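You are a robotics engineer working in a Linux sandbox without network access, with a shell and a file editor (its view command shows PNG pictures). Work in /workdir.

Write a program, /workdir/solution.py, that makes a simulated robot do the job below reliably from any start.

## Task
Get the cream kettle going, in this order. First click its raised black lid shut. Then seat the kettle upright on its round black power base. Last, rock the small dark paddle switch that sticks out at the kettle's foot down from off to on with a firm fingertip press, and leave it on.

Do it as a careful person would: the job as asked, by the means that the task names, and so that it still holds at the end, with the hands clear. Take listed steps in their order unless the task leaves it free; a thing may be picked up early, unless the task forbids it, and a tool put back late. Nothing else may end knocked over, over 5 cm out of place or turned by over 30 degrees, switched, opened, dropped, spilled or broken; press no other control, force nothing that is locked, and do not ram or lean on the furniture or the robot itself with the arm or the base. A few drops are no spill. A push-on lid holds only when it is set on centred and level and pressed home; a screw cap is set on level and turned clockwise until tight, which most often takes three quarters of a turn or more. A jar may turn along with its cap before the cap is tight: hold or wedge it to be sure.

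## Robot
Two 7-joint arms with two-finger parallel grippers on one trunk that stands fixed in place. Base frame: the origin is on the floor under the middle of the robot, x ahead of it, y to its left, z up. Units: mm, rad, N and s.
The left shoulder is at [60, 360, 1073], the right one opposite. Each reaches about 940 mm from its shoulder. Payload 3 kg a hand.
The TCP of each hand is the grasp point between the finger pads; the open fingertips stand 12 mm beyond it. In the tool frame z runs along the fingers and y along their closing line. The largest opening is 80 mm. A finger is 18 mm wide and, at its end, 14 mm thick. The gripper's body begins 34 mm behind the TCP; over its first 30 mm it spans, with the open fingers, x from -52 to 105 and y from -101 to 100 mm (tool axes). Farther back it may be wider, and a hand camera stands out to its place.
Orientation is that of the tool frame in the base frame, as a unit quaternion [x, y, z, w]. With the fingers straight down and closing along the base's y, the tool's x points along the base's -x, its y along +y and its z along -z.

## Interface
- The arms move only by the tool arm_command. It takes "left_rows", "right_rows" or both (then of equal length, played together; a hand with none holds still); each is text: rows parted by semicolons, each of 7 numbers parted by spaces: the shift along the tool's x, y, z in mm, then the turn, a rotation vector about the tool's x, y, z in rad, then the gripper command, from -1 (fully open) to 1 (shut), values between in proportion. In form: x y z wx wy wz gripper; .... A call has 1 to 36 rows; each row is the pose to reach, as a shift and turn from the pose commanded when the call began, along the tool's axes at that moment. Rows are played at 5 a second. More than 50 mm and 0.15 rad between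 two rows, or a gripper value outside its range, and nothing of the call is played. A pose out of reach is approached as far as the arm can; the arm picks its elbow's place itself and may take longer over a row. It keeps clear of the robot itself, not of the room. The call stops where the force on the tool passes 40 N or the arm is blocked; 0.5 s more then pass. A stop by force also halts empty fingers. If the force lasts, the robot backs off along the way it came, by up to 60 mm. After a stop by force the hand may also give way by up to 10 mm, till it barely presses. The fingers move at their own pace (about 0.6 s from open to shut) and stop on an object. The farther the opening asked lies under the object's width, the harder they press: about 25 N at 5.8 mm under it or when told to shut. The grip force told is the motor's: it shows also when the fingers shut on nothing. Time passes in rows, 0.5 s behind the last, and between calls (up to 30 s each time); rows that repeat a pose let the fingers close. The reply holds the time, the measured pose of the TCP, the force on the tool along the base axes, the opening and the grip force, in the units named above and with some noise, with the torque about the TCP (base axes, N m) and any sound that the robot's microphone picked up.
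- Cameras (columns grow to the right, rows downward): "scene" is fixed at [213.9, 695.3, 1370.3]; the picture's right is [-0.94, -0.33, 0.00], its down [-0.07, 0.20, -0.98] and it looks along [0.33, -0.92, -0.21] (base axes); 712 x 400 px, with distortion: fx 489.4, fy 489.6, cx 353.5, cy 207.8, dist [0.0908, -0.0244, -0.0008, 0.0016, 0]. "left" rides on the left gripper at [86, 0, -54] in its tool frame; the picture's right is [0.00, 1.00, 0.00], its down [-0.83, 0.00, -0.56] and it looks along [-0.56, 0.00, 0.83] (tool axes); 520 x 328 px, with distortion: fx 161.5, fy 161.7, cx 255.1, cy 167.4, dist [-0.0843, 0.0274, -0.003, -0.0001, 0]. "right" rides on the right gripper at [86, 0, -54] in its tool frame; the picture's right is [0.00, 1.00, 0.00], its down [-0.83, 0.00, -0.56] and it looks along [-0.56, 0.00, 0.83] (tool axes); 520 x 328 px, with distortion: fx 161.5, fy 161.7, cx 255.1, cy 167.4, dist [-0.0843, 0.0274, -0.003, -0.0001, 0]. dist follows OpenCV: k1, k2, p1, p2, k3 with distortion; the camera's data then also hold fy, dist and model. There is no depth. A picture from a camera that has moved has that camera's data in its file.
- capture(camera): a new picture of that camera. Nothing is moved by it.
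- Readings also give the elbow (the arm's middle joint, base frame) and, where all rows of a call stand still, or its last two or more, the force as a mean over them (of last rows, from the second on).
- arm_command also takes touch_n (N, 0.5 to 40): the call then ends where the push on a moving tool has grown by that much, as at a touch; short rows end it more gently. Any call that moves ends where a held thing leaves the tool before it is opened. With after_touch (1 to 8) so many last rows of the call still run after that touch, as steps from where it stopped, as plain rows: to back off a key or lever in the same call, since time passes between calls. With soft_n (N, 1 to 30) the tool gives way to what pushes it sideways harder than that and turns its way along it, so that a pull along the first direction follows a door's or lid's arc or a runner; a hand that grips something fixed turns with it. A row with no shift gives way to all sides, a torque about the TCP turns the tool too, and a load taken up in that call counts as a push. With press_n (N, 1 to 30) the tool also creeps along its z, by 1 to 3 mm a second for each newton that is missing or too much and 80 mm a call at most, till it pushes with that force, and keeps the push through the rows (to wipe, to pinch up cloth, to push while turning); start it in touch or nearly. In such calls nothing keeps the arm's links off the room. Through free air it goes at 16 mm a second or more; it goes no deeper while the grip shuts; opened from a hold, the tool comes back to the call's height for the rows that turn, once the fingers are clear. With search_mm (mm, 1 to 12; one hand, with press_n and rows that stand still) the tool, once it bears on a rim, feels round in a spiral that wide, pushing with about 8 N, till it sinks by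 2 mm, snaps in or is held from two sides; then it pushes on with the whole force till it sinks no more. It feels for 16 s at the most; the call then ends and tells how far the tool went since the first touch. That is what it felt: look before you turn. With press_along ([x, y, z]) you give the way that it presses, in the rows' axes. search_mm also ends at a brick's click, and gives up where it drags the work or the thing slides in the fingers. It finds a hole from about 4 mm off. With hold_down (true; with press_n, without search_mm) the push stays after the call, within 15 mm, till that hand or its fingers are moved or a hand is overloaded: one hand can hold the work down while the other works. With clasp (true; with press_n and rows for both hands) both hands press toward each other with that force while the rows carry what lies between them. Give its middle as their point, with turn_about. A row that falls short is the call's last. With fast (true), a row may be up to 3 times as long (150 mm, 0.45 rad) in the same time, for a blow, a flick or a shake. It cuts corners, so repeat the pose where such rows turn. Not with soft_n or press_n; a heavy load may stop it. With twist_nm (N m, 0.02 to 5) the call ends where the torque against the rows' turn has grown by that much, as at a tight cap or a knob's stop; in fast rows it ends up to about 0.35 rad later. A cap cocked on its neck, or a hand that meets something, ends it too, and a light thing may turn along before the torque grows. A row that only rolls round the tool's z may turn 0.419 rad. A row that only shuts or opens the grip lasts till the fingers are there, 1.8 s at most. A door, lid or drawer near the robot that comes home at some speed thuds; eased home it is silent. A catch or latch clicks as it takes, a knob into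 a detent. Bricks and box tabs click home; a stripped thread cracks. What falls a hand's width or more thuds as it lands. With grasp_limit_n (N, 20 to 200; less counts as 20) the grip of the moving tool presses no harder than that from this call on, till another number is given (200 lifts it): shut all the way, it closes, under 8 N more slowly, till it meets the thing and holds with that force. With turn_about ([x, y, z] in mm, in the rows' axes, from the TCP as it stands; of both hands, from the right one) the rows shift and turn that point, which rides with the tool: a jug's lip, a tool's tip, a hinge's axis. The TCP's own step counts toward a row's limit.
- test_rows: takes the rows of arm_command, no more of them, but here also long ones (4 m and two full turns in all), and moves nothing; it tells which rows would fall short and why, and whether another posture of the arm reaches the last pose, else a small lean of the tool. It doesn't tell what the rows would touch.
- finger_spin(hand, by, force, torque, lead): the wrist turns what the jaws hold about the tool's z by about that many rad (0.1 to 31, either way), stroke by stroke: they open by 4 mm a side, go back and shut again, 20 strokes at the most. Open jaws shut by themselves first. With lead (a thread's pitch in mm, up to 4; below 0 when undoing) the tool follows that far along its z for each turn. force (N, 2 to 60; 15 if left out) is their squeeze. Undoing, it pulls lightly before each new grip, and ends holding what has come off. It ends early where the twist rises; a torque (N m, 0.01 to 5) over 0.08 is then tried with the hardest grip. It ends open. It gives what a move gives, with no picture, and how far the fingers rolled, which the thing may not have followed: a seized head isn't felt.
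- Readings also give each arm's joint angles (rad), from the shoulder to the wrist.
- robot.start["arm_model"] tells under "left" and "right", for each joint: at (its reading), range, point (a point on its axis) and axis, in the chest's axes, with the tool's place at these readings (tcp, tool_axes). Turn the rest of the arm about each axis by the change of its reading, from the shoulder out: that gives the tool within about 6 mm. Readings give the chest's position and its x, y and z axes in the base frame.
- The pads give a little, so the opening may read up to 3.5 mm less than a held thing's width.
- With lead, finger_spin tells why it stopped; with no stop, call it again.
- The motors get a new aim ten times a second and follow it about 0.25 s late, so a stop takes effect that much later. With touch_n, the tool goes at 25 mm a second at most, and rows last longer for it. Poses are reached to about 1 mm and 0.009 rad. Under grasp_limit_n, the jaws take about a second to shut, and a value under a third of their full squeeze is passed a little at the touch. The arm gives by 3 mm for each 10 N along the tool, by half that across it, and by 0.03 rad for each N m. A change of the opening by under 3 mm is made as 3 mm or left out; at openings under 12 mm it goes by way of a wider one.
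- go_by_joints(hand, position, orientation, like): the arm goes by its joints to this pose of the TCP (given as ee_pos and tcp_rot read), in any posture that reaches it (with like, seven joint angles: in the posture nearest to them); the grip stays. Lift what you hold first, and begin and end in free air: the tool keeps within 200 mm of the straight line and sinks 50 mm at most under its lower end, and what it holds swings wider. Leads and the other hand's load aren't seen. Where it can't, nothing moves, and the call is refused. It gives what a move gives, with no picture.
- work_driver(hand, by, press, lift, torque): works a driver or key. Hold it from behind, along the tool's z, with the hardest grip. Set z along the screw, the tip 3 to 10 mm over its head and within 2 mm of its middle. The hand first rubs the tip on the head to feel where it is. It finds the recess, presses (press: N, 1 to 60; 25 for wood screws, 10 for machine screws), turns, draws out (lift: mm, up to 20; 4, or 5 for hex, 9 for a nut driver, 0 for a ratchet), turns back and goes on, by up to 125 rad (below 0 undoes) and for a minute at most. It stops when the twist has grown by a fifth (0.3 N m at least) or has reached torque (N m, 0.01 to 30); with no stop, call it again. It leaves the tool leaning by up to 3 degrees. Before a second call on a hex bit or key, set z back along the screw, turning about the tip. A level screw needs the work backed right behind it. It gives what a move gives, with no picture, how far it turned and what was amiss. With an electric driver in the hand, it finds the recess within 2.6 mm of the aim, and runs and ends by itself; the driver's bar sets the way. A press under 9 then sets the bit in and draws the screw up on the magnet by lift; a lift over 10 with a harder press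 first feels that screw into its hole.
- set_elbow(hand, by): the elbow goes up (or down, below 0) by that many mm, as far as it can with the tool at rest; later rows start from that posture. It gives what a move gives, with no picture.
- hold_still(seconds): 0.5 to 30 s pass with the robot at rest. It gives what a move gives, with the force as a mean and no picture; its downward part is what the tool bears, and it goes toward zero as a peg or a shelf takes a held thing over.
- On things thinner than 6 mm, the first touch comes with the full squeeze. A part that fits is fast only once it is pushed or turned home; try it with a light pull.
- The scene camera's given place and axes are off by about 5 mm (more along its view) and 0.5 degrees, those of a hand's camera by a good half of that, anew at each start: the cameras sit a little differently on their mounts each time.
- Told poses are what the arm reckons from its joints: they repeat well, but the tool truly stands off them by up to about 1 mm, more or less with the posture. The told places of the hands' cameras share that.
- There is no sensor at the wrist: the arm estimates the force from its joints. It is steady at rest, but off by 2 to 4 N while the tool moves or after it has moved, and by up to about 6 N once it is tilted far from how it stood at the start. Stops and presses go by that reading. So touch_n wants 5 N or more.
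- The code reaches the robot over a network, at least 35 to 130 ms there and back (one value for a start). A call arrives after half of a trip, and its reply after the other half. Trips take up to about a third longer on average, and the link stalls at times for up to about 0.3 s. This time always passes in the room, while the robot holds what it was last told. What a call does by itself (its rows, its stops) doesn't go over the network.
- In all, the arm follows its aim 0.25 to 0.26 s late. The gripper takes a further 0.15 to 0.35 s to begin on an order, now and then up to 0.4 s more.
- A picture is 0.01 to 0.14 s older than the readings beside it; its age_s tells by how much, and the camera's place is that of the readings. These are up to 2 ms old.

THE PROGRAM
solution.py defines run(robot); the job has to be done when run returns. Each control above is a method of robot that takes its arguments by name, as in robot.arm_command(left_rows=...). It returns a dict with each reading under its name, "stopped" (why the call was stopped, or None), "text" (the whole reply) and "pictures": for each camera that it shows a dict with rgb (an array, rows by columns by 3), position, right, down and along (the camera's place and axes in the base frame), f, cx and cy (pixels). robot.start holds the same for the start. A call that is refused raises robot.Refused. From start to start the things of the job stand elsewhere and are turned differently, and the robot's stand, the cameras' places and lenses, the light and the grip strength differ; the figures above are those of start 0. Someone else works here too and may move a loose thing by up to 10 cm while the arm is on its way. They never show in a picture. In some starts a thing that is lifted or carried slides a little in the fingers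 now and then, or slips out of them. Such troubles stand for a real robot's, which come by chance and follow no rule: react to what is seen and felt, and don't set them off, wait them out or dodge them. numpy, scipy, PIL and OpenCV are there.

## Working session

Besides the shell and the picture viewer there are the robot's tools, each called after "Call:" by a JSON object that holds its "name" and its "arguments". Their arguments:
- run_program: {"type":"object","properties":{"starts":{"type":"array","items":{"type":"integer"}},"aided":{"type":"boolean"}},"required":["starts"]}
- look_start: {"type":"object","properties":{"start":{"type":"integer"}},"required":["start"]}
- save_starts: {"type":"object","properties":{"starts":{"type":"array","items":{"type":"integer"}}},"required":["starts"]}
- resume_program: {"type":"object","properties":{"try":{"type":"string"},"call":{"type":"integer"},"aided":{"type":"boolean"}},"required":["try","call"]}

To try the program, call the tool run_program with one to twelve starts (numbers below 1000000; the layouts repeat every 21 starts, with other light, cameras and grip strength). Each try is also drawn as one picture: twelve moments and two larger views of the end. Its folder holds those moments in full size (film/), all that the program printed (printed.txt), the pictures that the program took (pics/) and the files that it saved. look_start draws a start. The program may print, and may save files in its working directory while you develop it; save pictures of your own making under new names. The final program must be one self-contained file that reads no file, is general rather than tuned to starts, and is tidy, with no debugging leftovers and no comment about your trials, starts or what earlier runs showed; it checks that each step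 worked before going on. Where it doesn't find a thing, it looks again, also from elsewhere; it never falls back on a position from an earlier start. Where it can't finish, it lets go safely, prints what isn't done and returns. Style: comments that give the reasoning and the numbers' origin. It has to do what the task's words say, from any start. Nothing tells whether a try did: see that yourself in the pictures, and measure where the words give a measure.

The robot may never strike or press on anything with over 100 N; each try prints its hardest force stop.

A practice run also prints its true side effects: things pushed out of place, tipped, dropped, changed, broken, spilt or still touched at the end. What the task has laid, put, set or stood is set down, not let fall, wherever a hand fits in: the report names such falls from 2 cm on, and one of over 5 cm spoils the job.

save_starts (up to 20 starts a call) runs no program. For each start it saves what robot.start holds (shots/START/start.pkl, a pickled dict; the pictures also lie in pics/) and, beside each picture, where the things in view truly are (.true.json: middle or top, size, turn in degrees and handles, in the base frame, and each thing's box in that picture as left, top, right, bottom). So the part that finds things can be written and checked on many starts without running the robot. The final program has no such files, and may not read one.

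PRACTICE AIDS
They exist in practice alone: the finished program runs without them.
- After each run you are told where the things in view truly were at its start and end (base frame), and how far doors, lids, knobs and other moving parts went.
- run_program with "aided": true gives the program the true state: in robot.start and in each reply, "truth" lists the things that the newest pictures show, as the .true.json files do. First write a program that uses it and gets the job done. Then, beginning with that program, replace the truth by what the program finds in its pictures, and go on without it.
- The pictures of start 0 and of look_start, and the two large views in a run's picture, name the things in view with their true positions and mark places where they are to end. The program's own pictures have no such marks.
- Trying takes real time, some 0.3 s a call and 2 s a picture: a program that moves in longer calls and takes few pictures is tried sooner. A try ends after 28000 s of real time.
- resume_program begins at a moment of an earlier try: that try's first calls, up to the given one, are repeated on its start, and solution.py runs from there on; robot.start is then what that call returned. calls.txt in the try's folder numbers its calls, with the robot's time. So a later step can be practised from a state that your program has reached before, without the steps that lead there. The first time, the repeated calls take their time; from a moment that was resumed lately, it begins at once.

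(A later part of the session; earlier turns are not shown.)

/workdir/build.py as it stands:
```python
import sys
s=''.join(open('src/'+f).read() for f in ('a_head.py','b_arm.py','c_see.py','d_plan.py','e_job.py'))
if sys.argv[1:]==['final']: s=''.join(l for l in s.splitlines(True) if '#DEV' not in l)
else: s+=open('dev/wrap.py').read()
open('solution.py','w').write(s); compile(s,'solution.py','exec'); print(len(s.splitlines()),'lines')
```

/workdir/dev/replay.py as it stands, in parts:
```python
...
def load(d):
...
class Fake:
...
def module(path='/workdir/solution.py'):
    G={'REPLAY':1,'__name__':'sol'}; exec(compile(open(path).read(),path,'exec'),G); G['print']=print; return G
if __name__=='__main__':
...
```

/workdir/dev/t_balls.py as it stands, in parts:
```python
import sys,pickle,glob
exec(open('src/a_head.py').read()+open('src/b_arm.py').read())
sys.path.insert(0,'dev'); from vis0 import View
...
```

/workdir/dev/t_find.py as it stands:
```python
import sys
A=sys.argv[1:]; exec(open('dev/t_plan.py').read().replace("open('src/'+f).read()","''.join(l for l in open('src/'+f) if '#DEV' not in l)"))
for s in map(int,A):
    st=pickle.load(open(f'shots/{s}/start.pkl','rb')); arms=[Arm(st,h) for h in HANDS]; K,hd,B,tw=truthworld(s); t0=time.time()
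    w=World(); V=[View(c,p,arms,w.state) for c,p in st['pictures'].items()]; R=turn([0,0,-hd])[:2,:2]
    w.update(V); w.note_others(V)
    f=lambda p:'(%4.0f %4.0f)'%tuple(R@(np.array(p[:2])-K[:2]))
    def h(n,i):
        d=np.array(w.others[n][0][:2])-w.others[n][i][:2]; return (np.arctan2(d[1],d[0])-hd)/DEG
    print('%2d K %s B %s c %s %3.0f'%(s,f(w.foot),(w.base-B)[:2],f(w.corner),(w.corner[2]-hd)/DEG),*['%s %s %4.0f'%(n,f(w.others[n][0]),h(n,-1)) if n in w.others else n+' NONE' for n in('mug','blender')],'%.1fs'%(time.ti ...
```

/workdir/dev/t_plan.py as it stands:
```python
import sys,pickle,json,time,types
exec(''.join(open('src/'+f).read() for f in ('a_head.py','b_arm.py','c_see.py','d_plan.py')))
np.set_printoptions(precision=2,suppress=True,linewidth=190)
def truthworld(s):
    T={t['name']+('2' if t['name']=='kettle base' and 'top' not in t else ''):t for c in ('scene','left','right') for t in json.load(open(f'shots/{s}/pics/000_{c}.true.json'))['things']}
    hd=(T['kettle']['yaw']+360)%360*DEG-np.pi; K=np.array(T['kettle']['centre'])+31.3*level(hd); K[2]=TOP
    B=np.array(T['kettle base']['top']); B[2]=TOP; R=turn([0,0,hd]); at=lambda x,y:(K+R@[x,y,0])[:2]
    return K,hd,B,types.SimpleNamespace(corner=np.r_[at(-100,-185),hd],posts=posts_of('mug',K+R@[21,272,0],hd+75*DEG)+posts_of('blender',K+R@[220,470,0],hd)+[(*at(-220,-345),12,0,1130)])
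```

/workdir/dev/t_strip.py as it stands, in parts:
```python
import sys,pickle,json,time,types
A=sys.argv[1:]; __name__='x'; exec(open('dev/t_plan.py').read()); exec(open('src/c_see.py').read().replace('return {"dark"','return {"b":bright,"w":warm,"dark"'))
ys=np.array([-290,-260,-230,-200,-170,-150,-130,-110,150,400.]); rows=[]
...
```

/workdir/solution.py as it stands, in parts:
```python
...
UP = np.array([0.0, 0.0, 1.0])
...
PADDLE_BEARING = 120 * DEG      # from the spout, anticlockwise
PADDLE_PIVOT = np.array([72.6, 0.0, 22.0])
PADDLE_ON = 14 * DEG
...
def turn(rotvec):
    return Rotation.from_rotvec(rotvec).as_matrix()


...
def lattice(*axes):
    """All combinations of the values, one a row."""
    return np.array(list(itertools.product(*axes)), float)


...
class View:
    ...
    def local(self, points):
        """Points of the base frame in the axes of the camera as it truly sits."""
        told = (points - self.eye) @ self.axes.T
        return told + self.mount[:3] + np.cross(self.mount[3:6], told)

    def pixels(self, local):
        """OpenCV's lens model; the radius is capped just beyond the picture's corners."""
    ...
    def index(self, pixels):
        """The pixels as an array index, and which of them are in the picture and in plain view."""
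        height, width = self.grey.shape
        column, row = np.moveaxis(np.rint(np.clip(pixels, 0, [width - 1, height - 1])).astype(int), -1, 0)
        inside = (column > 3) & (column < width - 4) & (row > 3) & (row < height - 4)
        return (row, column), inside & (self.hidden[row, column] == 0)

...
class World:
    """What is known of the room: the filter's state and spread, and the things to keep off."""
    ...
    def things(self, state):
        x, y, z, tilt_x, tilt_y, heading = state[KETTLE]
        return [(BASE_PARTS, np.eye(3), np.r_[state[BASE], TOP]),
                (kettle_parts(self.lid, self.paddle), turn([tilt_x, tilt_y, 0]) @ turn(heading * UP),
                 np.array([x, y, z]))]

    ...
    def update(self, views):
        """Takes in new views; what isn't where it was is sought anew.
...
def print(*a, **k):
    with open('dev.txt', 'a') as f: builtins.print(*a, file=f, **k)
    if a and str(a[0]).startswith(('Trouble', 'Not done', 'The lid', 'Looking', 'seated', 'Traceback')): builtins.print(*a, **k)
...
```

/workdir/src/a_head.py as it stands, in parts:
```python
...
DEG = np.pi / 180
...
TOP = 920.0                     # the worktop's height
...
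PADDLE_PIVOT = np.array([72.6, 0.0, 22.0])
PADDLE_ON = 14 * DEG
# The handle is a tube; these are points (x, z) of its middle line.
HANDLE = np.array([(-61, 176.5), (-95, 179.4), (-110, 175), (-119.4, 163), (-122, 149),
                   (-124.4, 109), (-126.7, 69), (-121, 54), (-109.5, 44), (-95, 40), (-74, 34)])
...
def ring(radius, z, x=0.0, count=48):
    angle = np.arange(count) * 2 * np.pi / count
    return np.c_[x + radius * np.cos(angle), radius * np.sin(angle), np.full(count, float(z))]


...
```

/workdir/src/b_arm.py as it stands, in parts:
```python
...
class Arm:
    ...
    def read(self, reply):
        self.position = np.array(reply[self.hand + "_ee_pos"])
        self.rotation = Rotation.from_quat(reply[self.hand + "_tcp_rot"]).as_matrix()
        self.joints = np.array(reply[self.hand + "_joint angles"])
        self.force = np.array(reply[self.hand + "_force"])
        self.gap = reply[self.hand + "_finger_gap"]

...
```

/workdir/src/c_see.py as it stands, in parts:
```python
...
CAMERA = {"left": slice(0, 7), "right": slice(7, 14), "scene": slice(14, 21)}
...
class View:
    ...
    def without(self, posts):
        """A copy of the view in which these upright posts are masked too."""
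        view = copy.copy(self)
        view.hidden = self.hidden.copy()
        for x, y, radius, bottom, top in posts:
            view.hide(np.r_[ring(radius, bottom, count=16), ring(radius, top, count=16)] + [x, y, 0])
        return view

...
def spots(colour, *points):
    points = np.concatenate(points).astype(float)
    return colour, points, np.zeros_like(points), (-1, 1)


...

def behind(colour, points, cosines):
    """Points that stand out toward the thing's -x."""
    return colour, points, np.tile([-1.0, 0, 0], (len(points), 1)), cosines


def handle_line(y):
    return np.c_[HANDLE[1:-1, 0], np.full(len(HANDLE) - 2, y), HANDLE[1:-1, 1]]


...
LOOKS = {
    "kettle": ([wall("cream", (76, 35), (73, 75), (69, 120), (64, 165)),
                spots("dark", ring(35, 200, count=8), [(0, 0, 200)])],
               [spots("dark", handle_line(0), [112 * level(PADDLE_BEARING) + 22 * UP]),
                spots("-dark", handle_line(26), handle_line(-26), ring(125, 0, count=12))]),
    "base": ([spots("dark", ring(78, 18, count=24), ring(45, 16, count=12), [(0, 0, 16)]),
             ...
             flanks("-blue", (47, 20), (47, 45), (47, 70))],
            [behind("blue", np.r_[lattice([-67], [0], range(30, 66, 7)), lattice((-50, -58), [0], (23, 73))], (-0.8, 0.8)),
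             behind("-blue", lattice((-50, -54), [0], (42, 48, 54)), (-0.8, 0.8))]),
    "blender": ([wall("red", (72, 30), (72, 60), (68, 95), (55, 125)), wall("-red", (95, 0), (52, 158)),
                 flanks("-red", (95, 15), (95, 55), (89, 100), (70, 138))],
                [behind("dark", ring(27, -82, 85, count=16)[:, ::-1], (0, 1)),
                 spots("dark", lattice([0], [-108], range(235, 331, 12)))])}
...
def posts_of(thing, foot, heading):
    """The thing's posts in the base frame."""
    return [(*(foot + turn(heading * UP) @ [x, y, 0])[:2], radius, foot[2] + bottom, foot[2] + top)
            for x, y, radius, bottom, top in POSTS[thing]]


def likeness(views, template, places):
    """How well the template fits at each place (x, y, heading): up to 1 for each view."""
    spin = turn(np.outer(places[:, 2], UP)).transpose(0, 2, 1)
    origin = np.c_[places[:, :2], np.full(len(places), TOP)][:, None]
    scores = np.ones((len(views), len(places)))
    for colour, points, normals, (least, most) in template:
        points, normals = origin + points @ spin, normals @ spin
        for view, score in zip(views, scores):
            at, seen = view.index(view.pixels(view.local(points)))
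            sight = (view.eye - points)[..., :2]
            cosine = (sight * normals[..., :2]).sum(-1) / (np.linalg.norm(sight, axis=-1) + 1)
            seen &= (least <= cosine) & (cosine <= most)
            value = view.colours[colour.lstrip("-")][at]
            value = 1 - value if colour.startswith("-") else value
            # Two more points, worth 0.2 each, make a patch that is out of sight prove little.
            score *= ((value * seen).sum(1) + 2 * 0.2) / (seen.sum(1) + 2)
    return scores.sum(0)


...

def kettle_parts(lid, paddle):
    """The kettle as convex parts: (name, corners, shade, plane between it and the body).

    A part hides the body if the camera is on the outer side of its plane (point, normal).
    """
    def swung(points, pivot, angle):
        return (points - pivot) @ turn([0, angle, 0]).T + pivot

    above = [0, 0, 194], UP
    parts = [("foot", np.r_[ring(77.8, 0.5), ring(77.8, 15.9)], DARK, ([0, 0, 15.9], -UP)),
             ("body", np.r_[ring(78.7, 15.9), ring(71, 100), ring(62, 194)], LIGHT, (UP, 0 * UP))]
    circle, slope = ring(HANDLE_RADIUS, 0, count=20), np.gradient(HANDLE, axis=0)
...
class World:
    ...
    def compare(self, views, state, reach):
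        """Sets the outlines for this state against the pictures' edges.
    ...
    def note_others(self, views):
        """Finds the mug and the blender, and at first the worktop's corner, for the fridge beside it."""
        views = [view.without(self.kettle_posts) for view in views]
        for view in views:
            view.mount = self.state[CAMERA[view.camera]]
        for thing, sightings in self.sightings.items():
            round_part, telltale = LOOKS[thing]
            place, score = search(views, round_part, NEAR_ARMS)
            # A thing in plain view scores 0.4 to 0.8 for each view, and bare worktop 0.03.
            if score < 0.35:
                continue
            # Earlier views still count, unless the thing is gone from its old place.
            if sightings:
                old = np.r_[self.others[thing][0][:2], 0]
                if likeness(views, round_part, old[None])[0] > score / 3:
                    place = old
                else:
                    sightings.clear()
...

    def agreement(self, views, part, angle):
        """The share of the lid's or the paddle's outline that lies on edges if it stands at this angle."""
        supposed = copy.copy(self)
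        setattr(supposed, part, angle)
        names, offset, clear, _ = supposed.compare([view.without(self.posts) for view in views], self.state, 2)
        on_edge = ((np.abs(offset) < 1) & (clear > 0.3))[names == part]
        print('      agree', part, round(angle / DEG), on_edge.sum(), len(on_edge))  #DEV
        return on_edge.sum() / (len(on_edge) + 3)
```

View /tmp/m.png

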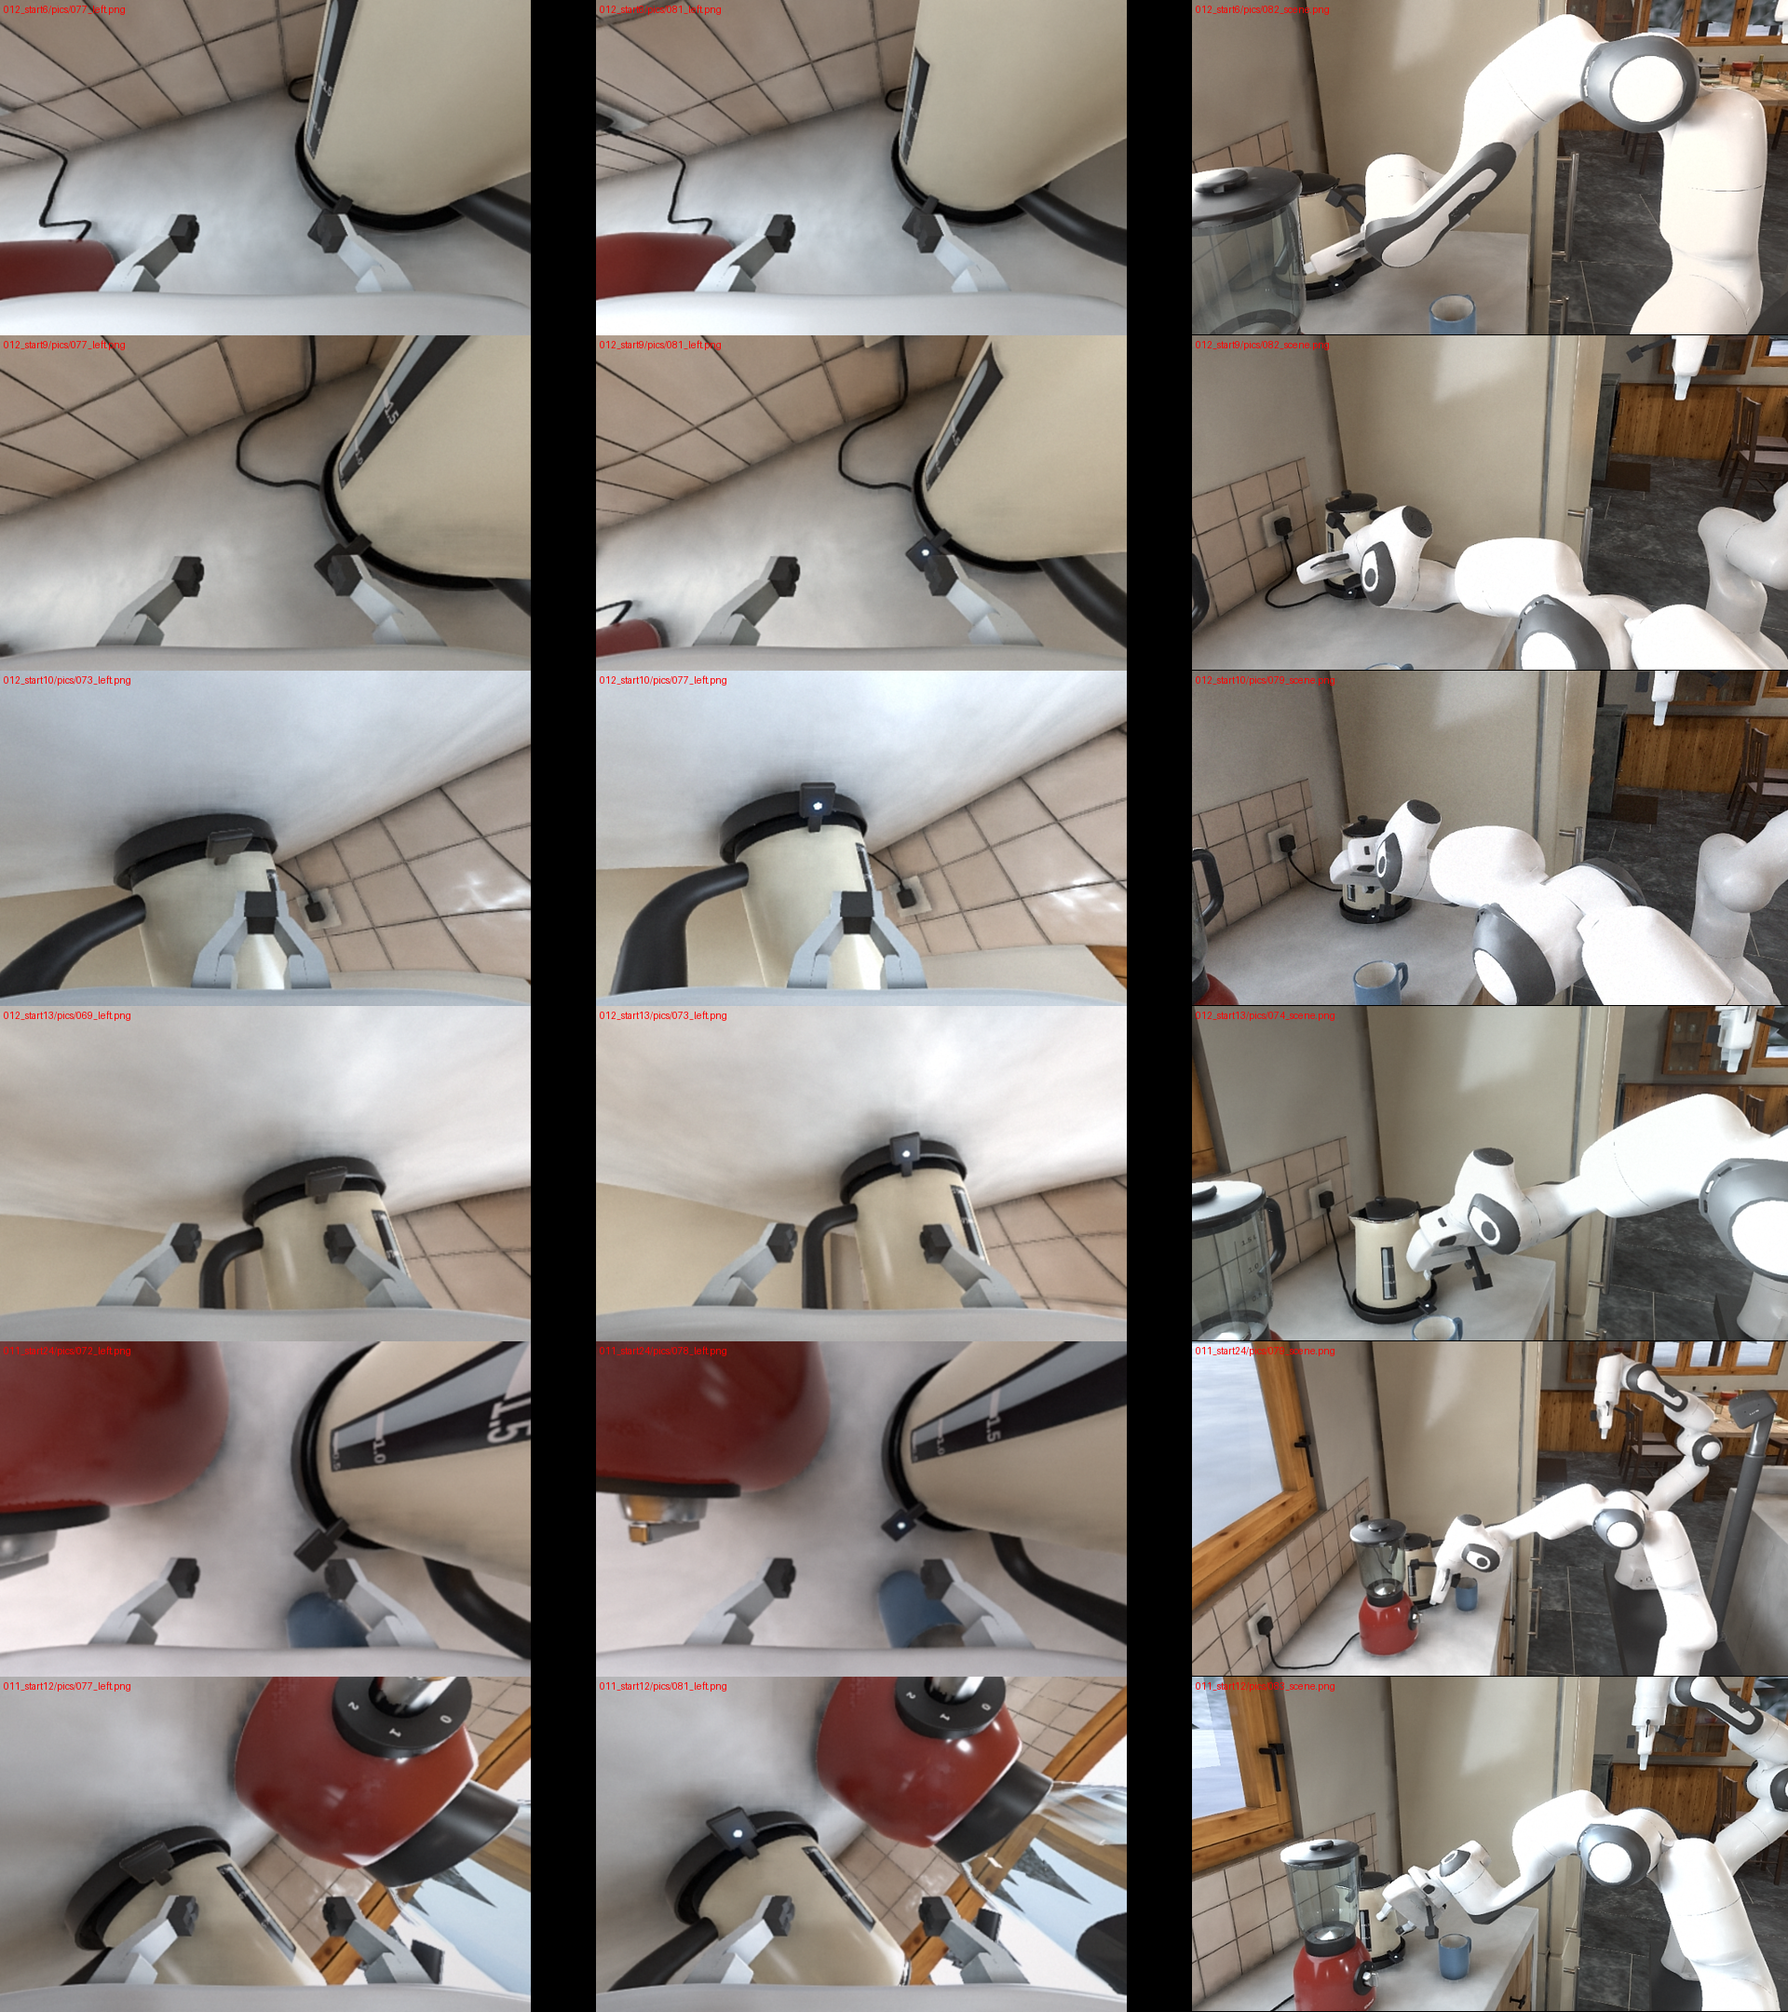

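```bash
cd /workdir && cat > dev/cache.py <<'E'
"""Replays runs and pickles (views, state) of every look into RUNDIR/looks.pkl"""
import sys; sys.path.insert(0,'/workdir/dev'); from replay import *
import copy
def looks(d):
    G=module(d+'/solution.py'); G['print']=lambda *a,**k:None; out=[]; J=G['Job']; old=J.look
    def look(self,*c):
        v=old(self,*c); out.append(dict(pics={x.camera:x.picture for x in v},arms=[{k:getattr(a,k) for k in('position','rotation','joints','gap')} for a in self.arms],state=self.world.state.copy(),spread=self.world.spread.copy(),lid=self.world.lid,paddle=self.world.paddle,others=copy.deepcopy(self.world.others),by=sys._getframe(1).f_code.co_name)); return v
    J.look=look; log=load(d)
    try: G['run'](Fake(log))
    except Done: pass
    pickle.dump((log[0][2],out),open(d+'/looks.pkl','wb')); print(d,len(out))
def views(G,start,L):
    arms=[G['Arm'](start,h) for h in G['HANDS']]
    for a,s in zip(arms,L['arms']): a.__dict__.update(s)
    return [G['View'](c,p,arms,L['state']) for c,p in L['pics'].items()]
if __name__=='__main__':
    for d in sys.argv[1:]: looks(d)
E
export OMP_NUM_THREADS=1; (python3 dev/cache.py runs/012_start{6,8,9} & python3 dev/cache.py runs/012_start{10,5,13}; wait)
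cat > dev/t_lamp.py <<'E'
import sys; sys.path.insert(0,'/workdir/dev'); from cache import *
G=module(); globals().update({k:v for k,v in G.items() if k not in('__name__','print','run','load')})
for d in sys.argv[1:]:
    st,LL=pickle.load(open(d+'/looks.pkl','rb')); L=LL[-1]; w=World(); w.state=L['state']; _,R,p=w.things(w.state)[1]
    g=lattice(np.arange(96,118,.5),np.arange(-8,8,.5),[23]); pts=((g-PADDLE_PIVOT)@turn([0,PADDLE_ON,0]).T+PADDLE_PIVOT)@turn(PADDLE_BEARING*UP).T@R.T+p
    for v in views(G,st,L):
        px=v.pixels(v.local(pts)); val=map_coordinates(v.grey,[px[:,1],px[:,0]],order=1); hot=val>(val.max()+np.median(val))/2
        print(d,v.camera,'seen',v.index(px)[1].mean().round(2),'max %.0f med %.0f'%(val.max(),np.median(val)),g[hot].mean(0).round(1),'area',hot.sum()/4)
E
python3 dev/t_lamp.py runs/012_*
```

```text
runs/012_start10 17
runs/012_start5 17
runs/012_start13 16
runs/012_start6 18
runs/012_start8 16
runs/012_start9 17
runs/012_start10 left seen 1.0 max 255 med 65 [107.6  -0.9  23. ] area 36.0
runs/012_start10 scene seen 0.28 max 206 med 36 [107.7  -0.4  23. ] area 30.0
runs/012_start13 left seen 1.0 max 255 med 91 [107.6  -0.6  23. ] area 32.75
runs/012_start13 scene seen 1.0 max 226 med 37 [107.8   0.7  23. ] area 35.0
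runs/012_start5 left seen 1.0 max 254 med 51 [107.5   0.1  23. ] area 34.0
runs/012_start5 scene seen 1.0 max 155 med 46 [106.9  -0.2  23. ] area 50.5
runs/012_start6 left seen 0.0 max 70 med 57 [112.   -1.1  23. ] area 71.5
runs/012_start6 scene seen 1.0 max 230 med 34 [107.6  -0.1  23. ] area 28.25
runs/012_start8 left seen 1.0 max 255 med 53 [107.4  -0.2  23. ] area 32.0
runs/012_start8 scene seen 0.95 max 180 med 46 [107.2  -0.4  23. ] area 50.75
runs/012_start9 left seen 0.19 max 247 med 57 [108.4  -0.2  23. ] area 29.25
runs/012_start9 scene seen 0.6 max 221 med 37 [107.1  -1.   23. ] area 34.75
```

```bash
cd /workdir && python3 - <<'E'
p='src/c_see.py'; s=open(p).read()
s=s.replace('''            # Two more points, worth 0.2 each, make a patch that is out of sight prove little.
            score *= ((value * seen).sum(1) + 2 * 0.2) / (seen.sum(1) + 2)''','''            # Two more points of low worth make a patch that is out of sight prove little.
            score *= ((value * seen).sum(1) + 2 * (0.2 if absent else 0.05)) / (seen.sum(1) + 2)''')
s=s.replace('''            value = 1 - value if colour.startswith("-") else value
''','''            absent = colour.startswith("-")
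            value = 1 - value if absent else value
''')
s=s.replace("# A thing in plain view scores 0.4 to 0.8 for each view, and bare worktop 0.03.","# A thing in plain view scores 0.4 to 0.8 for each view, a bare or hidden place under 0.05.")
s=s.replace("            if score < 0.35:","            if score < 0.3:")
old=s[s.index("    def agreement(self"):]
new='''    def lid_agreement(self, views, angle):
        """The share of the lid's outline that lies on edges if it stands at this angle."""
        supposed = copy.copy(self)
        supposed.lid = angle
        names, offset, clear, _ = supposed.compare([view.without(self.posts) for view in views], self.state, 2)
        on_edge = ((np.abs(offset) < 1) & (clear > 0.3))[names == "lid"]
        print('      agree lid', round(angle / DEG), on_edge.sum(), len(on_edge))  #DEV
        return on_edge.sum() / (len(on_edge) + 3)

    def lamp_is_lit(self, views):
        """Whether a view shows the lamp in the paddle, which shines while the switch is on.

        Lit, it is 100 to 200 grey levels brighter than the black plate round it.
        """
        _, rotation, foot = self.things(self.state)[1]
        shine = []
        for view in views:
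            view.mount = self.state[CAMERA[view.camera]]
            rings = np.r_[ring(1, 23, LAMP, 4), ring(2.5, 23, LAMP, 8), ring(8.5, 23, LAMP, 16)]
            rings = swung(rings, PADDLE_PIVOT, PADDLE_ON) @ (rotation @ turn(PADDLE_BEARING * UP)).T + foot
            at, seen = view.index(view.pixels(view.local(rings)))
            lamp, plate = np.split(view.grey[at], [12])
            shine.append((lamp.max() - np.percentile(plate, 85)) * seen[:12].all())
        print('      lamp', np.round(shine))  #DEV
        return max(shine) > 60
'''
s=s.replace(old,new)
s=s.replace('''    def swung(points, pivot, angle):
        return (points - pivot) @ turn([0, angle, 0]).T + pivot

''','')
s=s.replace('''def kettle_parts(lid, paddle):''','''def swung(points, pivot, angle):
    """The points turned about the y axis through the pivot, x down."""
    return (points - pivot) @ turn([0, angle, 0]).T + pivot


def kettle_parts(lid, paddle):''')
open(p,'w').write(s)
p='src/a_head.py'; s=open(p).read()
s=s.replace("PADDLE_ON = 14 * DEG\n","PADDLE_ON = 14 * DEG\nLAMP = 107.5                    # on the paddle, from the kettle's axis\n")
open(p,'w').write(s)
E
python3 build.py; cat > dev/t_lamp.py <<'E'
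import sys; sys.path.insert(0,'/workdir/dev'); from cache import *
G=module(); globals().update({k:v for k,v in G.items() if k not in('__name__','print','run','load')})
for d in sys.argv[1:]:
    st,LL=pickle.load(open(d+'/looks.pkl','rb')); w=World(); print(d); out=[]
    G['print']=lambda *a:out.append(a)
    for L in LL:
        w.state=L['state']; w.lid=L['lid']; V=views(G,st,L); w.lamp_is_lit(V)
        if len(V)==3: w.note_others(V)
    print(' lamp',*[max(o[1]) for o in out if 'lamp' in o[0]][:-1],[o[1] for o in out if 'lamp' in o[0]][-1])
    for n in('mug','blender'): print(' ',n,*['%s %.2f %d |'%o[2:5] for o in out if o[1:2]==(n,)] if 0 else ['%s %.2f %d |'%o[2:5] for o in out if 'other' in o[0] and o[1]==n])
E
OMP_NUM_THREADS=1 python3 dev/t_lamp.py runs/012_*
```

```text
1228 lines
runs/012_start10
 lamp 3.0 0.0 -0.0 2.0 1.0 -2.0 0.0 -0.0 -1.0 9.0 5.0 0.0 2.0 1.0 0.0 8.0 [189.   0.]
  mug [652. 148.] 1.33 67 | [652. 148.] 0.81 74 | [652. 148.] 0.70 74 | [652. 148.] 0.84 74 | [652. 148.] 0.84 74 |
  blender [864. 340.] 1.20 -10 | [862. 342.] 0.87 -5 | [862. 342.] 1.06 -5 | [862. 342.] 0.78 -5 | [862. 342.] 0.79 -5 |
runs/012_start13
 lamp 0.0 1.0 -3.0 -0.0 1.0 -4.0 0.0 -2.0 -3.0 11.0 10.0 11.0 8.0 9.0 9.0 [156. 191.]
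  mug [700. 248.] 1.30 71 | [700. 248.] 0.70 49 | [698. 246.] 0.90 -137 | [702. 248.] 0.71 72 |
  blender [902. 460.] 1.10 14 | [902. 460.] 0.99 14 | [902. 462.] 1.08 10 | [906. 460.] 1.03 17 |
runs/012_start5
 lamp 1.0 -1.0 -1.0 -0.0 -2.0 -0.0 -0.0 -3.0 -1.0 -1.0 -2.0 -1.0 -3.0 -0.0 -0.0 -0.0 [202. 113.]
  mug [650. 200.] 1.98 72 | [650. 200.] 1.53 72 | [650. 200.] 1.70 72 | [652. 202.] 1.44 77 |
  blender [844. 404.] 1.48 9 | [844. 404.] 1.11 9 | [847. 404.] 1.16 6 | [847. 404.] 1.04 2 |
runs/012_start6
 lamp -0.0 -0.0 -1.0 -0.0 -1.0 -5.0 0.0 -3.0 -1.0 -2.0 3.0 4.0 -3.0 -2.0 1.0 -0.0 -0.0 [  0. 198.]
  mug [354. 562.] 1.15 109 | [358. 560.] 0.56 -60 | [358. 560.] 0.58 -60 | [358. 560.] 0.57 -60 | [358. 560.] 0.57 -60 |
  blender [348. 846.] 0.64 50 | [352. 850.] 0.70 49 | [352. 850.] 0.73 49 |
runs/012_start8
 lamp -2.0 -2.0 -1.0 -0.0 -1.0 -5.0 0.0 -1.0 -3.0 -1.0 1.0 2.0 0.0 -0.0 1.0 [202. 142.]
  mug [652. 202.] 1.78 79 | [652. 202.] 1.47 79 | [652. 202.] 1.42 79 | [652. 202.] 1.41 79 |
  blender [854. 394.] 1.54 0 | [852. 396.] 1.18 -1 | [850. 396.] 1.14 2 | [854. 398.] 1.09 0 |
runs/012_start9
 lamp 1.0 -1.0 -1.0 -0.0 -0.0 -0.0 -5.0 0.0 -1.0 -2.0 5.0 4.0 -2.0 0.0 -0.0 0.0 [  0. 188.]
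  mug [656. 202.] 1.18 68 | [656. 204.] 0.90 68 |
  blender [846. 410.] 0.93 32 | [846. 403.] 0.64 0 | [848. 407.] 0.63 -2 | [848. 407.] 0.51 -2 | [848. 407.] 0.48 -2 |
```

```bash
cd /workdir && cat > dev/t_mug.py <<'E'
import sys; sys.path.insert(0,'/workdir/dev'); from cache import *
G=module(); globals().update({k:v for k,v in G.items() if k not in('__name__','print','run','load')}); G['print']=lambda *a:None
np.set_printoptions(precision=2)
tiles=[]
for d,true,false in (('runs/012_start6',120,-60),('runs/012_start13',75,-137)):
    st,LL=pickle.load(open(d+'/looks.pkl','rb')); w=World()
    for L in LL:
        w.state=L['state']; w.lid=L['lid']; V=views(G,st,L)
        if len(V)==3: w.note_others(V)
    C=np.r_[w.others['mug'][0][:2],TOP]
    for v in w.sightings['mug'][:9]:
        v=v.without(posts_of('mug',C,0)[:1]); S=6
        print(d,v.picture['file'],[[round(float(likeness([v],[p],np.r_[C[:2],h*DEG][None])[0]),2) for p in LOOKS['mug'][1]] for h in(true,false)])
        im=v.picture['rgb'].copy(); im[v.hidden>0]//=2; im=cv2.resize(im,None,fx=S,fy=S,interpolation=cv2.INTER_CUBIC)
        for h,col in((true,(0,255,0)),(false,(255,0,0))):
            for p in (v.pixels(v.local(LOOKS['mug'][1][0][1]@turn([0,0,h*DEG]).T+C))+.5)*S-.5:
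                if np.abs(p).max()<5000: cv2.circle(im,tuple(int(round(x)) for x in p),3,col,-1)
        c=(v.pixels(v.local(C+[0,0,40]))*S).astype(int); h=390 if v.camera=='scene' else 250
        c=np.clip(c,0,im.shape[1::-1])+400; im=cv2.copyMakeBorder(im,400,400,400,400,0)
        tiles.append(cv2.resize(im[c[1]-h:c[1]+h,c[0]-h:c[0]+h],(280,280),interpolation=cv2.INTER_AREA))
Image.fromarray(np.vstack([np.hstack(tiles[i:i+6]) for i in range(0,18,6)])).save('/tmp/m.png')
E
OMP_NUM_THREADS=1 python3 dev/t_mug.py
```

```text
runs/012_start6 001_left [[0.11, 0.08], [0.01, 0.2]]
runs/012_start6 002_right [[0.03, 0.2], [0.31, 0.2]]
runs/012_start6 003_scene [[0.05, 0.2], [0.05, 0.2]]
runs/012_start6 020_left [[0.05, 0.2], [0.05, 0.2]]
runs/012_start6 021_right [[0.05, 0.2], [0.05, 0.2]]
runs/012_start6 022_scene [[0.05, 0.2], [0.05, 0.2]]
runs/012_start6 062_left [[0.05, 0.2], [0.05, 0.2]]
runs/012_start6 063_right [[0.05, 0.2], [0.05, 0.2]]
runs/012_start6 064_scene [[0.05, 0.2], [0.05, 0.2]]
runs/012_start13 001_left [[0.12, 0.2], [0.05, 0.2]]
runs/012_start13 002_right [[0.05, 0.2], [0.05, 0.2]]
runs/012_start13 003_scene [[0.37, 0.2], [0.05, 0.2]]
runs/012_start13 019_left [[0.05, 0.2], [0.05, 0.2]]
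runs/012_start13 020_right [[0.05, 0.2], [0.05, 0.2]]
runs/012_start13 021_scene [[0.31, 0.2], [0.05, 0.2]]
runs/012_start13 058_left [[0.05, 0.2], [0.05, 0.2]]
runs/012_start13 059_right [[0.05, 0.2], [0.05, 0.2]]
runs/012_start13 060_scene [[0.35, 0.2], [0.05, 0.2]]
```

View /tmp/m.png

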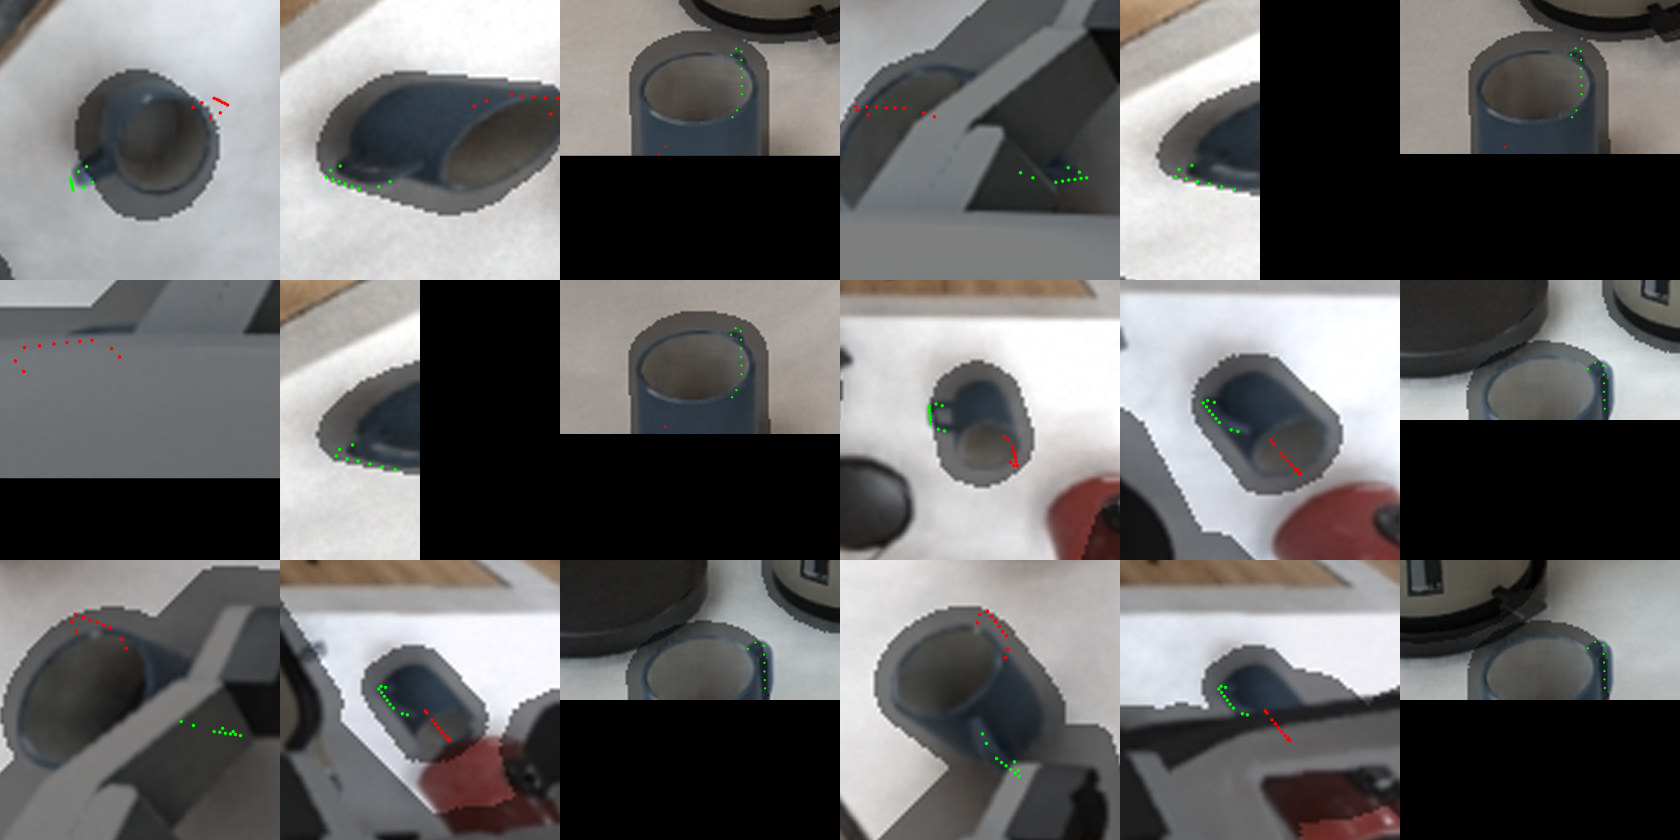

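```bash
cd /workdir && python3 - <<'E'
p='src/c_see.py'; s=open(p).read()
a=s.index('[behind("blue"'); b=s.index('    "blender": ([wall')
s=s[:a]+'''[spots("blue", lattice([-66], [0], range(30, 66, 7)), lattice((-52, -59), [0], (23, 73)))]),
'''+s[b:]
a=s.index('def behind('); b=s.index('def handle_line')
s=s[:a]+'''def front(colour, points):
    """Points on the thing's side toward -x, where it faces the camera."""
    return colour, points, np.tile([-1.0, 0, 0], (len(points), 1)), (0, 1)


'''+s[b:]
s=s.replace('behind("dark", ring(27, -82, 85, count=16)[:, ::-1], (0, 1))','front("dark", ring(27, -82, 85, count=16)[:, ::-1])')
open(p,'w').write(s)
E
python3 build.py; export OMP_NUM_THREADS=1; python3 dev/t_lamp.py runs/012_* | grep -v lamp > /tmp/c.txt & python3 dev/t_find.py $(seq 0 39) > /tmp/a.txt; wait; cat /tmp/c.txt;  cat /tmp/a.txt | sed 's/  */ /g'
```

```text
1227 lines
runs/012_start10
  mug [652. 148.] 1.33 71 | [652. 148.] 0.81 72 | [652. 148.] 0.70 75 | [652. 148.] 0.84 74 | [652. 148.] 0.84 74 |
  blender [864. 340.] 1.20 -10 | [862. 342.] 0.87 -5 | [862. 342.] 1.06 -5 | [862. 342.] 0.78 -5 | [862. 342.] 0.79 -5 |
runs/012_start13
  mug [700. 248.] 1.30 71 | [700. 248.] 0.70 71 | [698. 246.] 0.90 80 | [702. 248.] 0.71 70 |
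  blender [902. 460.] 1.10 14 | [902. 460.] 0.99 14 | [902. 462.] 1.08 10 | [906. 460.] 1.03 17 |
runs/012_start5
  mug [650. 200.] 1.98 75 | [650. 200.] 1.53 75 | [650. 200.] 1.70 75 | [652. 202.] 1.44 73 |
  blender [844. 404.] 1.48 9 | [844. 404.] 1.11 9 | [847. 404.] 1.16 6 | [847. 404.] 1.04 2 |
runs/012_start6
  mug [354. 562.] 1.15 123 | [358. 560.] 0.56 111 | [358. 560.] 0.58 111 | [358. 560.] 0.57 111 | [358. 560.] 0.57 111 |
  blender [348. 846.] 0.64 50 | [352. 850.] 0.70 49 | [352. 850.] 0.73 49 |
runs/012_start8
  mug [652. 202.] 1.78 75 | [652. 202.] 1.47 75 | [652. 202.] 1.42 75 | [652. 202.] 1.41 75 |
  blender [854. 394.] 1.54 0 | [852. 396.] 1.18 -1 | [850. 396.] 1.14 2 | [854. 398.] 1.09 0 |
runs/012_start9
  mug [656. 202.] 1.18 66 | [656. 204.] 0.90 73 |
  blender [846. 410.] 0.93 32 | [846. 403.] 0.64 0 | [848. 407.] 0.63 -2 | [848. 407.] 0.51 -2 | [848. 407.] 0.48 -2 |
 0 K ( -1 -2) B [-0.01 -2.93] c (-107 -193) 1 mug ( 24 270) 72 blender ( 226 466) -2 5.6s
 1 K ( 2 -1) B [ 1.78 -0.9 ] c (-106 -174) 0 mug ( 18 266) 80 blender ( 236 484) 9 5.1s
 2 K ( 2 -1) B [ 3.69 -1.57] c (-110 -170) 0 mug ( 22 268) 69 blender ( 224 476) 8 5.0s
 3 K ( -1 2) B [-1.26 2.11] c (-101 -177) 2 mug ( 18 272) 74 blender ( 220 474) 3 4.8s
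 4 K ( 0 -1) B [-0.73 -0.23] c ( -96 -190) 2 mug ( 18 268) 75 blender ( 218 474) 8 4.6s
 5 K ( -1 1) B [-0.25 -0.17] c (-105 -170) 0 mug ( 22 268) 70 blender ( 214 474) 6 5.3s
 6 K ( -1 1) B [-3.41 0.08] c (-104 -171) 0 mug ( 21 267) 73 blender ( 267 502) -20 4.1s
 7 K ( 1 1) B [2.09 0.39] c (-109 -176) 0 mug ( 20 270) 77 blender ( 224 468) 1 4.3s
 8 K ( 0 -3) B [ 0.28 -4.83] c (-104 -190) 1 mug ( 22 272) 76 blender ( 220 466) 0 4.6s
 9 K ( -1 3) B [-1.68 3.31] c (-113 -180) 0 mug ( 24 270) 64 blender ( 218 478) 34 4.4s
10 K ( -2 -4) B [-2.61 -4.14] c (-110 -187) -1 mug ( 22 268) 72 blender ( 220 466) -2 5.3s
11 K ( -1 -1) B [-0.47 -1.25] c (-111 -172) 0 mug ( 16 266) -159 blender ( 220 476) 11 4.3s
12 K ( -1 1) B [-1.44 -0.4 ] c (-111 -176) 1 mug ( 16 268) 66 blender ( 222 470) 4 4.6s
13 K ( -1 -1) B [-1.06 -1.58] c (-111 -176) 1 mug ( 20 268) 71 blender ( 232 484) 15 5.2s
14 K ( -0 -4) B [-0.11 -4.05] c (-110 -173) 1 mug ( 18 266) 72 blender ( 220 464) -2 5.1s
15 K ( 1 -4) B [ 0.97 -4.52] c (-105 -179) 0 mug ( 22 264) 130 blender ( 220 468) 11 4.5s
16 K ( 4 1) B [3.25 1.24] c ( -98 -184) 2 mug ( 26 272) 75 blender ( 230 480) 7 4.8s
17 K ( 2 0) B [1.5 0.15] c ( -96 -179) 1 mug ( 20 270) 65 blender ( 220 478) 8 4.7s
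18 K ( 2 -0) B [ 1.65 -0.42] c (-106 -175) 0 mug ( 24 268) 69 blender ( 222 472) 2 4.5s
19 K ( -2 -0) B [-1.86 -0.93] c (-112 -181) 0 mug ( 18 268) 68 blender ( 218 476) 10 5.6s
20 K ( -2 -2) B [-2. -1.77] c (-110 -179) 0 mug ( 20 264) 64 blender ( 222 466) -2 5.4s
21 K ( -3 1) B [-2.9 -0.18] c (-111 -184) 0 mug ( 24 268) 71 blender ( 220 474) 5 4.4s
22 K ( 2 0) B [ 1.97 -0.53] c (-106 -179) 1 mug ( 20 266) -148 blender ( 222 470) 4 5.2s
23 K ( 4 -1) B [ 4.55 -3.13] c (-104 -172) -1 mug ( 26 266) 74 blender ( 224 466) 5 5.2s
24 K ( -3 -1) B [-2.58 -1.53] c (-113 -172) 0 mug ( 18 266) 65 blender ( 216 474) 2 4.6s
25 K ( 0 -2) B [ 1.02 -3.17] c (-100 -175) 0 mug ( 20 266) 65 blender ( 234 443) -20 4.2s
26 K ( -0 -3) B [ 0.52 -4.53] c (-100 -180) 1 mug ( 18 264) 78 blender ( 222 470) 1 4.2s
27 K ( 2 2) B [0.23 1.84] c ( -99 -175) 0 mug ( 27 267) 76 blender ( 223 475) 0 4.9s
28 K ( 0 2) B [-0.22 2.37] c ( -94 -185) 2 mug ( 20 270) 71 blender ( 224 474) 0 4.8s
29 K ( 0 1) B [0.2 0.48] c (-104 -176) 0 mug ( 28 272) 70 blender ( 212 468) 2 4.6s
30 K ( -3 3) B [-3.59 4.62] c (-113 -172) 1 mug ( 14 272) 74 blender ( 208 478) 11 4.4s
31 K ( 1 -0) B [0.68 0.43] c (-105 -179) 1 mug ( 20 270) 74 blender ( 216 478) 8 4.9s
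32 K ( 1 -1) B [ 1.29 -0.08] c (-105 -190) 0 mug ( 22 270) 70 blender ( 214 466) 25 4.0s
33 K ( -2 1) B [-2.38 1.89] c (-110 -182) 0 mug ( 22 266) 88 blender ( 224 468) 0 5.1s
34 K ( 3 -3) B [ 4.82 -4.21] c (-101 -186) 1 mug ( 24 266) 75 blender ( 250 482) 11 5.3s
35 K ( -2 -2) B [-0.01 -3.56] c (-112 -179) 1 mug ( 16 266) 79 blender ( 220 468) 3 5.4s
36 K ( 1 -1) B [ 1.93 -1.83] c ( -91 -180) 2 mug ( 22 268) 76 blender ( 230 474) 6 5.8s
37 K ( -2 2) B [-3.06 1.12] c (-110 -189) 0 mug ( 16 272) 74 blender ( 218 472) 2 5.5s
38 K ( -0 -4) B [-1. -4.34] c (-104 -185) 1 mug ( 22 268) 72 blender ( 228 460) -5 5.8s
39 K ( -1 -0) B [-0.86 -0.66] c (-105 -181) 1 mug ( 16 266) 99 blender ( 216 466) -1 5.6s
```

```bash
cd /workdir && cat > dev/t_blend3.py <<'E'
import sys; sys.path.insert(0,'/workdir/dev'); from cache import *
G=module(); globals().update({k:v for k,v in G.items() if k not in('__name__','print','run','load')}); G['print']=lambda *a:None
np.set_printoptions(precision=2,linewidth=220)
AX={'6':(354,849),'8':(850,400),'9':(850,400),'10':(850,350),'5':(850,400),'13':(900,450)}
rs=np.arange(44,104,4); zs=np.arange(0,190,15); S=np.zeros((3,len(zs),len(rs))); N=S.copy()+1e-6
for s,ax in AX.items():
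    st,LL=pickle.load(open(f'runs/012_start{s}/looks.pkl','rb')); w=World()
    for L in LL:
        if len(L['pics'])<3: continue
        w.state=L['state']; w.lid=L['lid']
        for v in views(G,st,L):
            v=v.without(w.kettle_posts)
            for i,z in enumerate(zs):
                for j,r in enumerate(rs):
                    p=ring(r,z,count=48); n=p*[1,1,0]/r; p=p+[*ax,TOP]; at,seen=v.index(v.pixels(v.local(p))); si=(v.eye-p)[:,:2]; c=(si*n[:,:2]).sum(1)/np.linalg.norm(si,axis=1)
                    for k,(m,col) in enumerate(((seen&(abs(c)<.2),'red'),(seen&(c>.6),'red'),(seen&(c>.3),'dark'))): S[k,i,j]+=v.colours[col][at][m].sum(); N[k,i,j]+=m.sum()
for k,n in enumerate(('flank red','front red','front dark')):
    print(n,'\n   ',*['%3d'%r for r in rs])
    for z,row in zip(zs,S[k]/N[k]): print('%3d'%z,*['%3d'%(100*x) for x in row])
E
OMP_NUM_THREADS=1 python3 dev/t_blend3.py
```

```text
flank red 
     44  48  52  56  60  64  68  72  76  80  84  88  92  96 100
  0  82  80  77  72  65  55  40  20   3   0   0   0   0   0   0
 15  81  78  74  68  60  52  39  23   8   1   0   0   0   0   0
 30  70  66  63  58  52  42  28  14   5   0   0   0   0   0   0
 45  69  67  65  63  57  46  35  21   8   1   0   0   0   0   0
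 60  74  71  70  69  66  57  47  32  14   2   0   0   0   0   0
 75  82  76  74  72  71  66  56  45  24   4   0   0   0   0   0
 90  88  86  83  77  74  70  59  50  33   5   0   0   0   0   0
105  89  93  98  90  87  86  77  57  26   2   0   0   0   0   0
120  73  87  95  91  90  88  66  27   4   0   0   0   0   0   0
135  21  38  61  79  73  44  12   1   0   0   0   0   0   0   0
150   0   0  15  33  16   3   0   0   0   0   0   0   0   0   0
165   0   0   0   0   0   0   0   0   0   0   0   0   0   0   0
180   0   0   0   0   0   0   0   0   0   0   0   0   0   0   0
front red 
     44  48  52  56  60  64  68  72  76  80  84  88  92  96 100
  0  94  93  90  85  77  61  38  10   0   0   0   0   0   0   0
 15  91  92  92  93  93  92  90  86  77  60  30   6   0   0   0
 30  89  89  89  89  89  89  90  90  89  88  83  75  64  48  30
 45  90  89  88  88  86  85  84  84  84  84  84  83  80  74  67
 60  93  90  88  86  84  82  81  79  77  75  73  72  71  69  69
 75  95  94  91  90  87  85  83  81  78  75  73  71  68  63  60
 90  95  93  93  92  90  88  85  84  81  79  77  75  71  67  63
105  94  92  92  92  92  90  87  85  84  82  80  78  74  70  66
120  91  91  91  92  91  92  92  91  89  86  82  79  77  74  70
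135  79  83  85  87  88  90  91  92  93  92  90  88  85  79  74
150   1   6  24  36  50  62  76  84  88  89  89  87  84  81  78
165   0   0   0   0   0   0   7  17  26  36  44  53  58  62  64
180   0   0   0   0   0   0   0   1   2   3   6  10  14  17  19
front dark 
     44  48  52  56  60  64  68  72  76  80  84  88  92  96 100
  0   1   1   0   1   2   3   6  15  16   6   2   0   0   0   0
 15   4   3   2   1   0   0   0   0   2   4   8  12   9   4   2
 30   6   5   5   5   4   3   1   1   0   1   1   1   2   3   4
 45   9  11  12  13  13  13  12  11   9   4   1   1   1   1   1
 60   9  12  14  16  16  17  17  18  17  15  12  10   7   3   1
 75   6   8  11  14  15  15  16  18  18  18  15  13  10  10   9
 90   1   3   5   8  11  13  14  14  15  16  16  14  13  12  10
105   0   0   0   1   4   7  10  14  17  19  17  15  13  12  12
120   0   0   0   0   0   0   0   0   3   7  11  12  13  13  13
135   0   0   0   0   0   0   0   0   0   0   0   1   1   3   5
150  92  78  32   5   0   0   0   0   0   0   0   0   0   0   0
165  99  98  93  83  74  65  54  45  32  19   9   2   1   1   0
180  29  43  67  75  73  67  62  58  54  52  48  43  39  35  31
```

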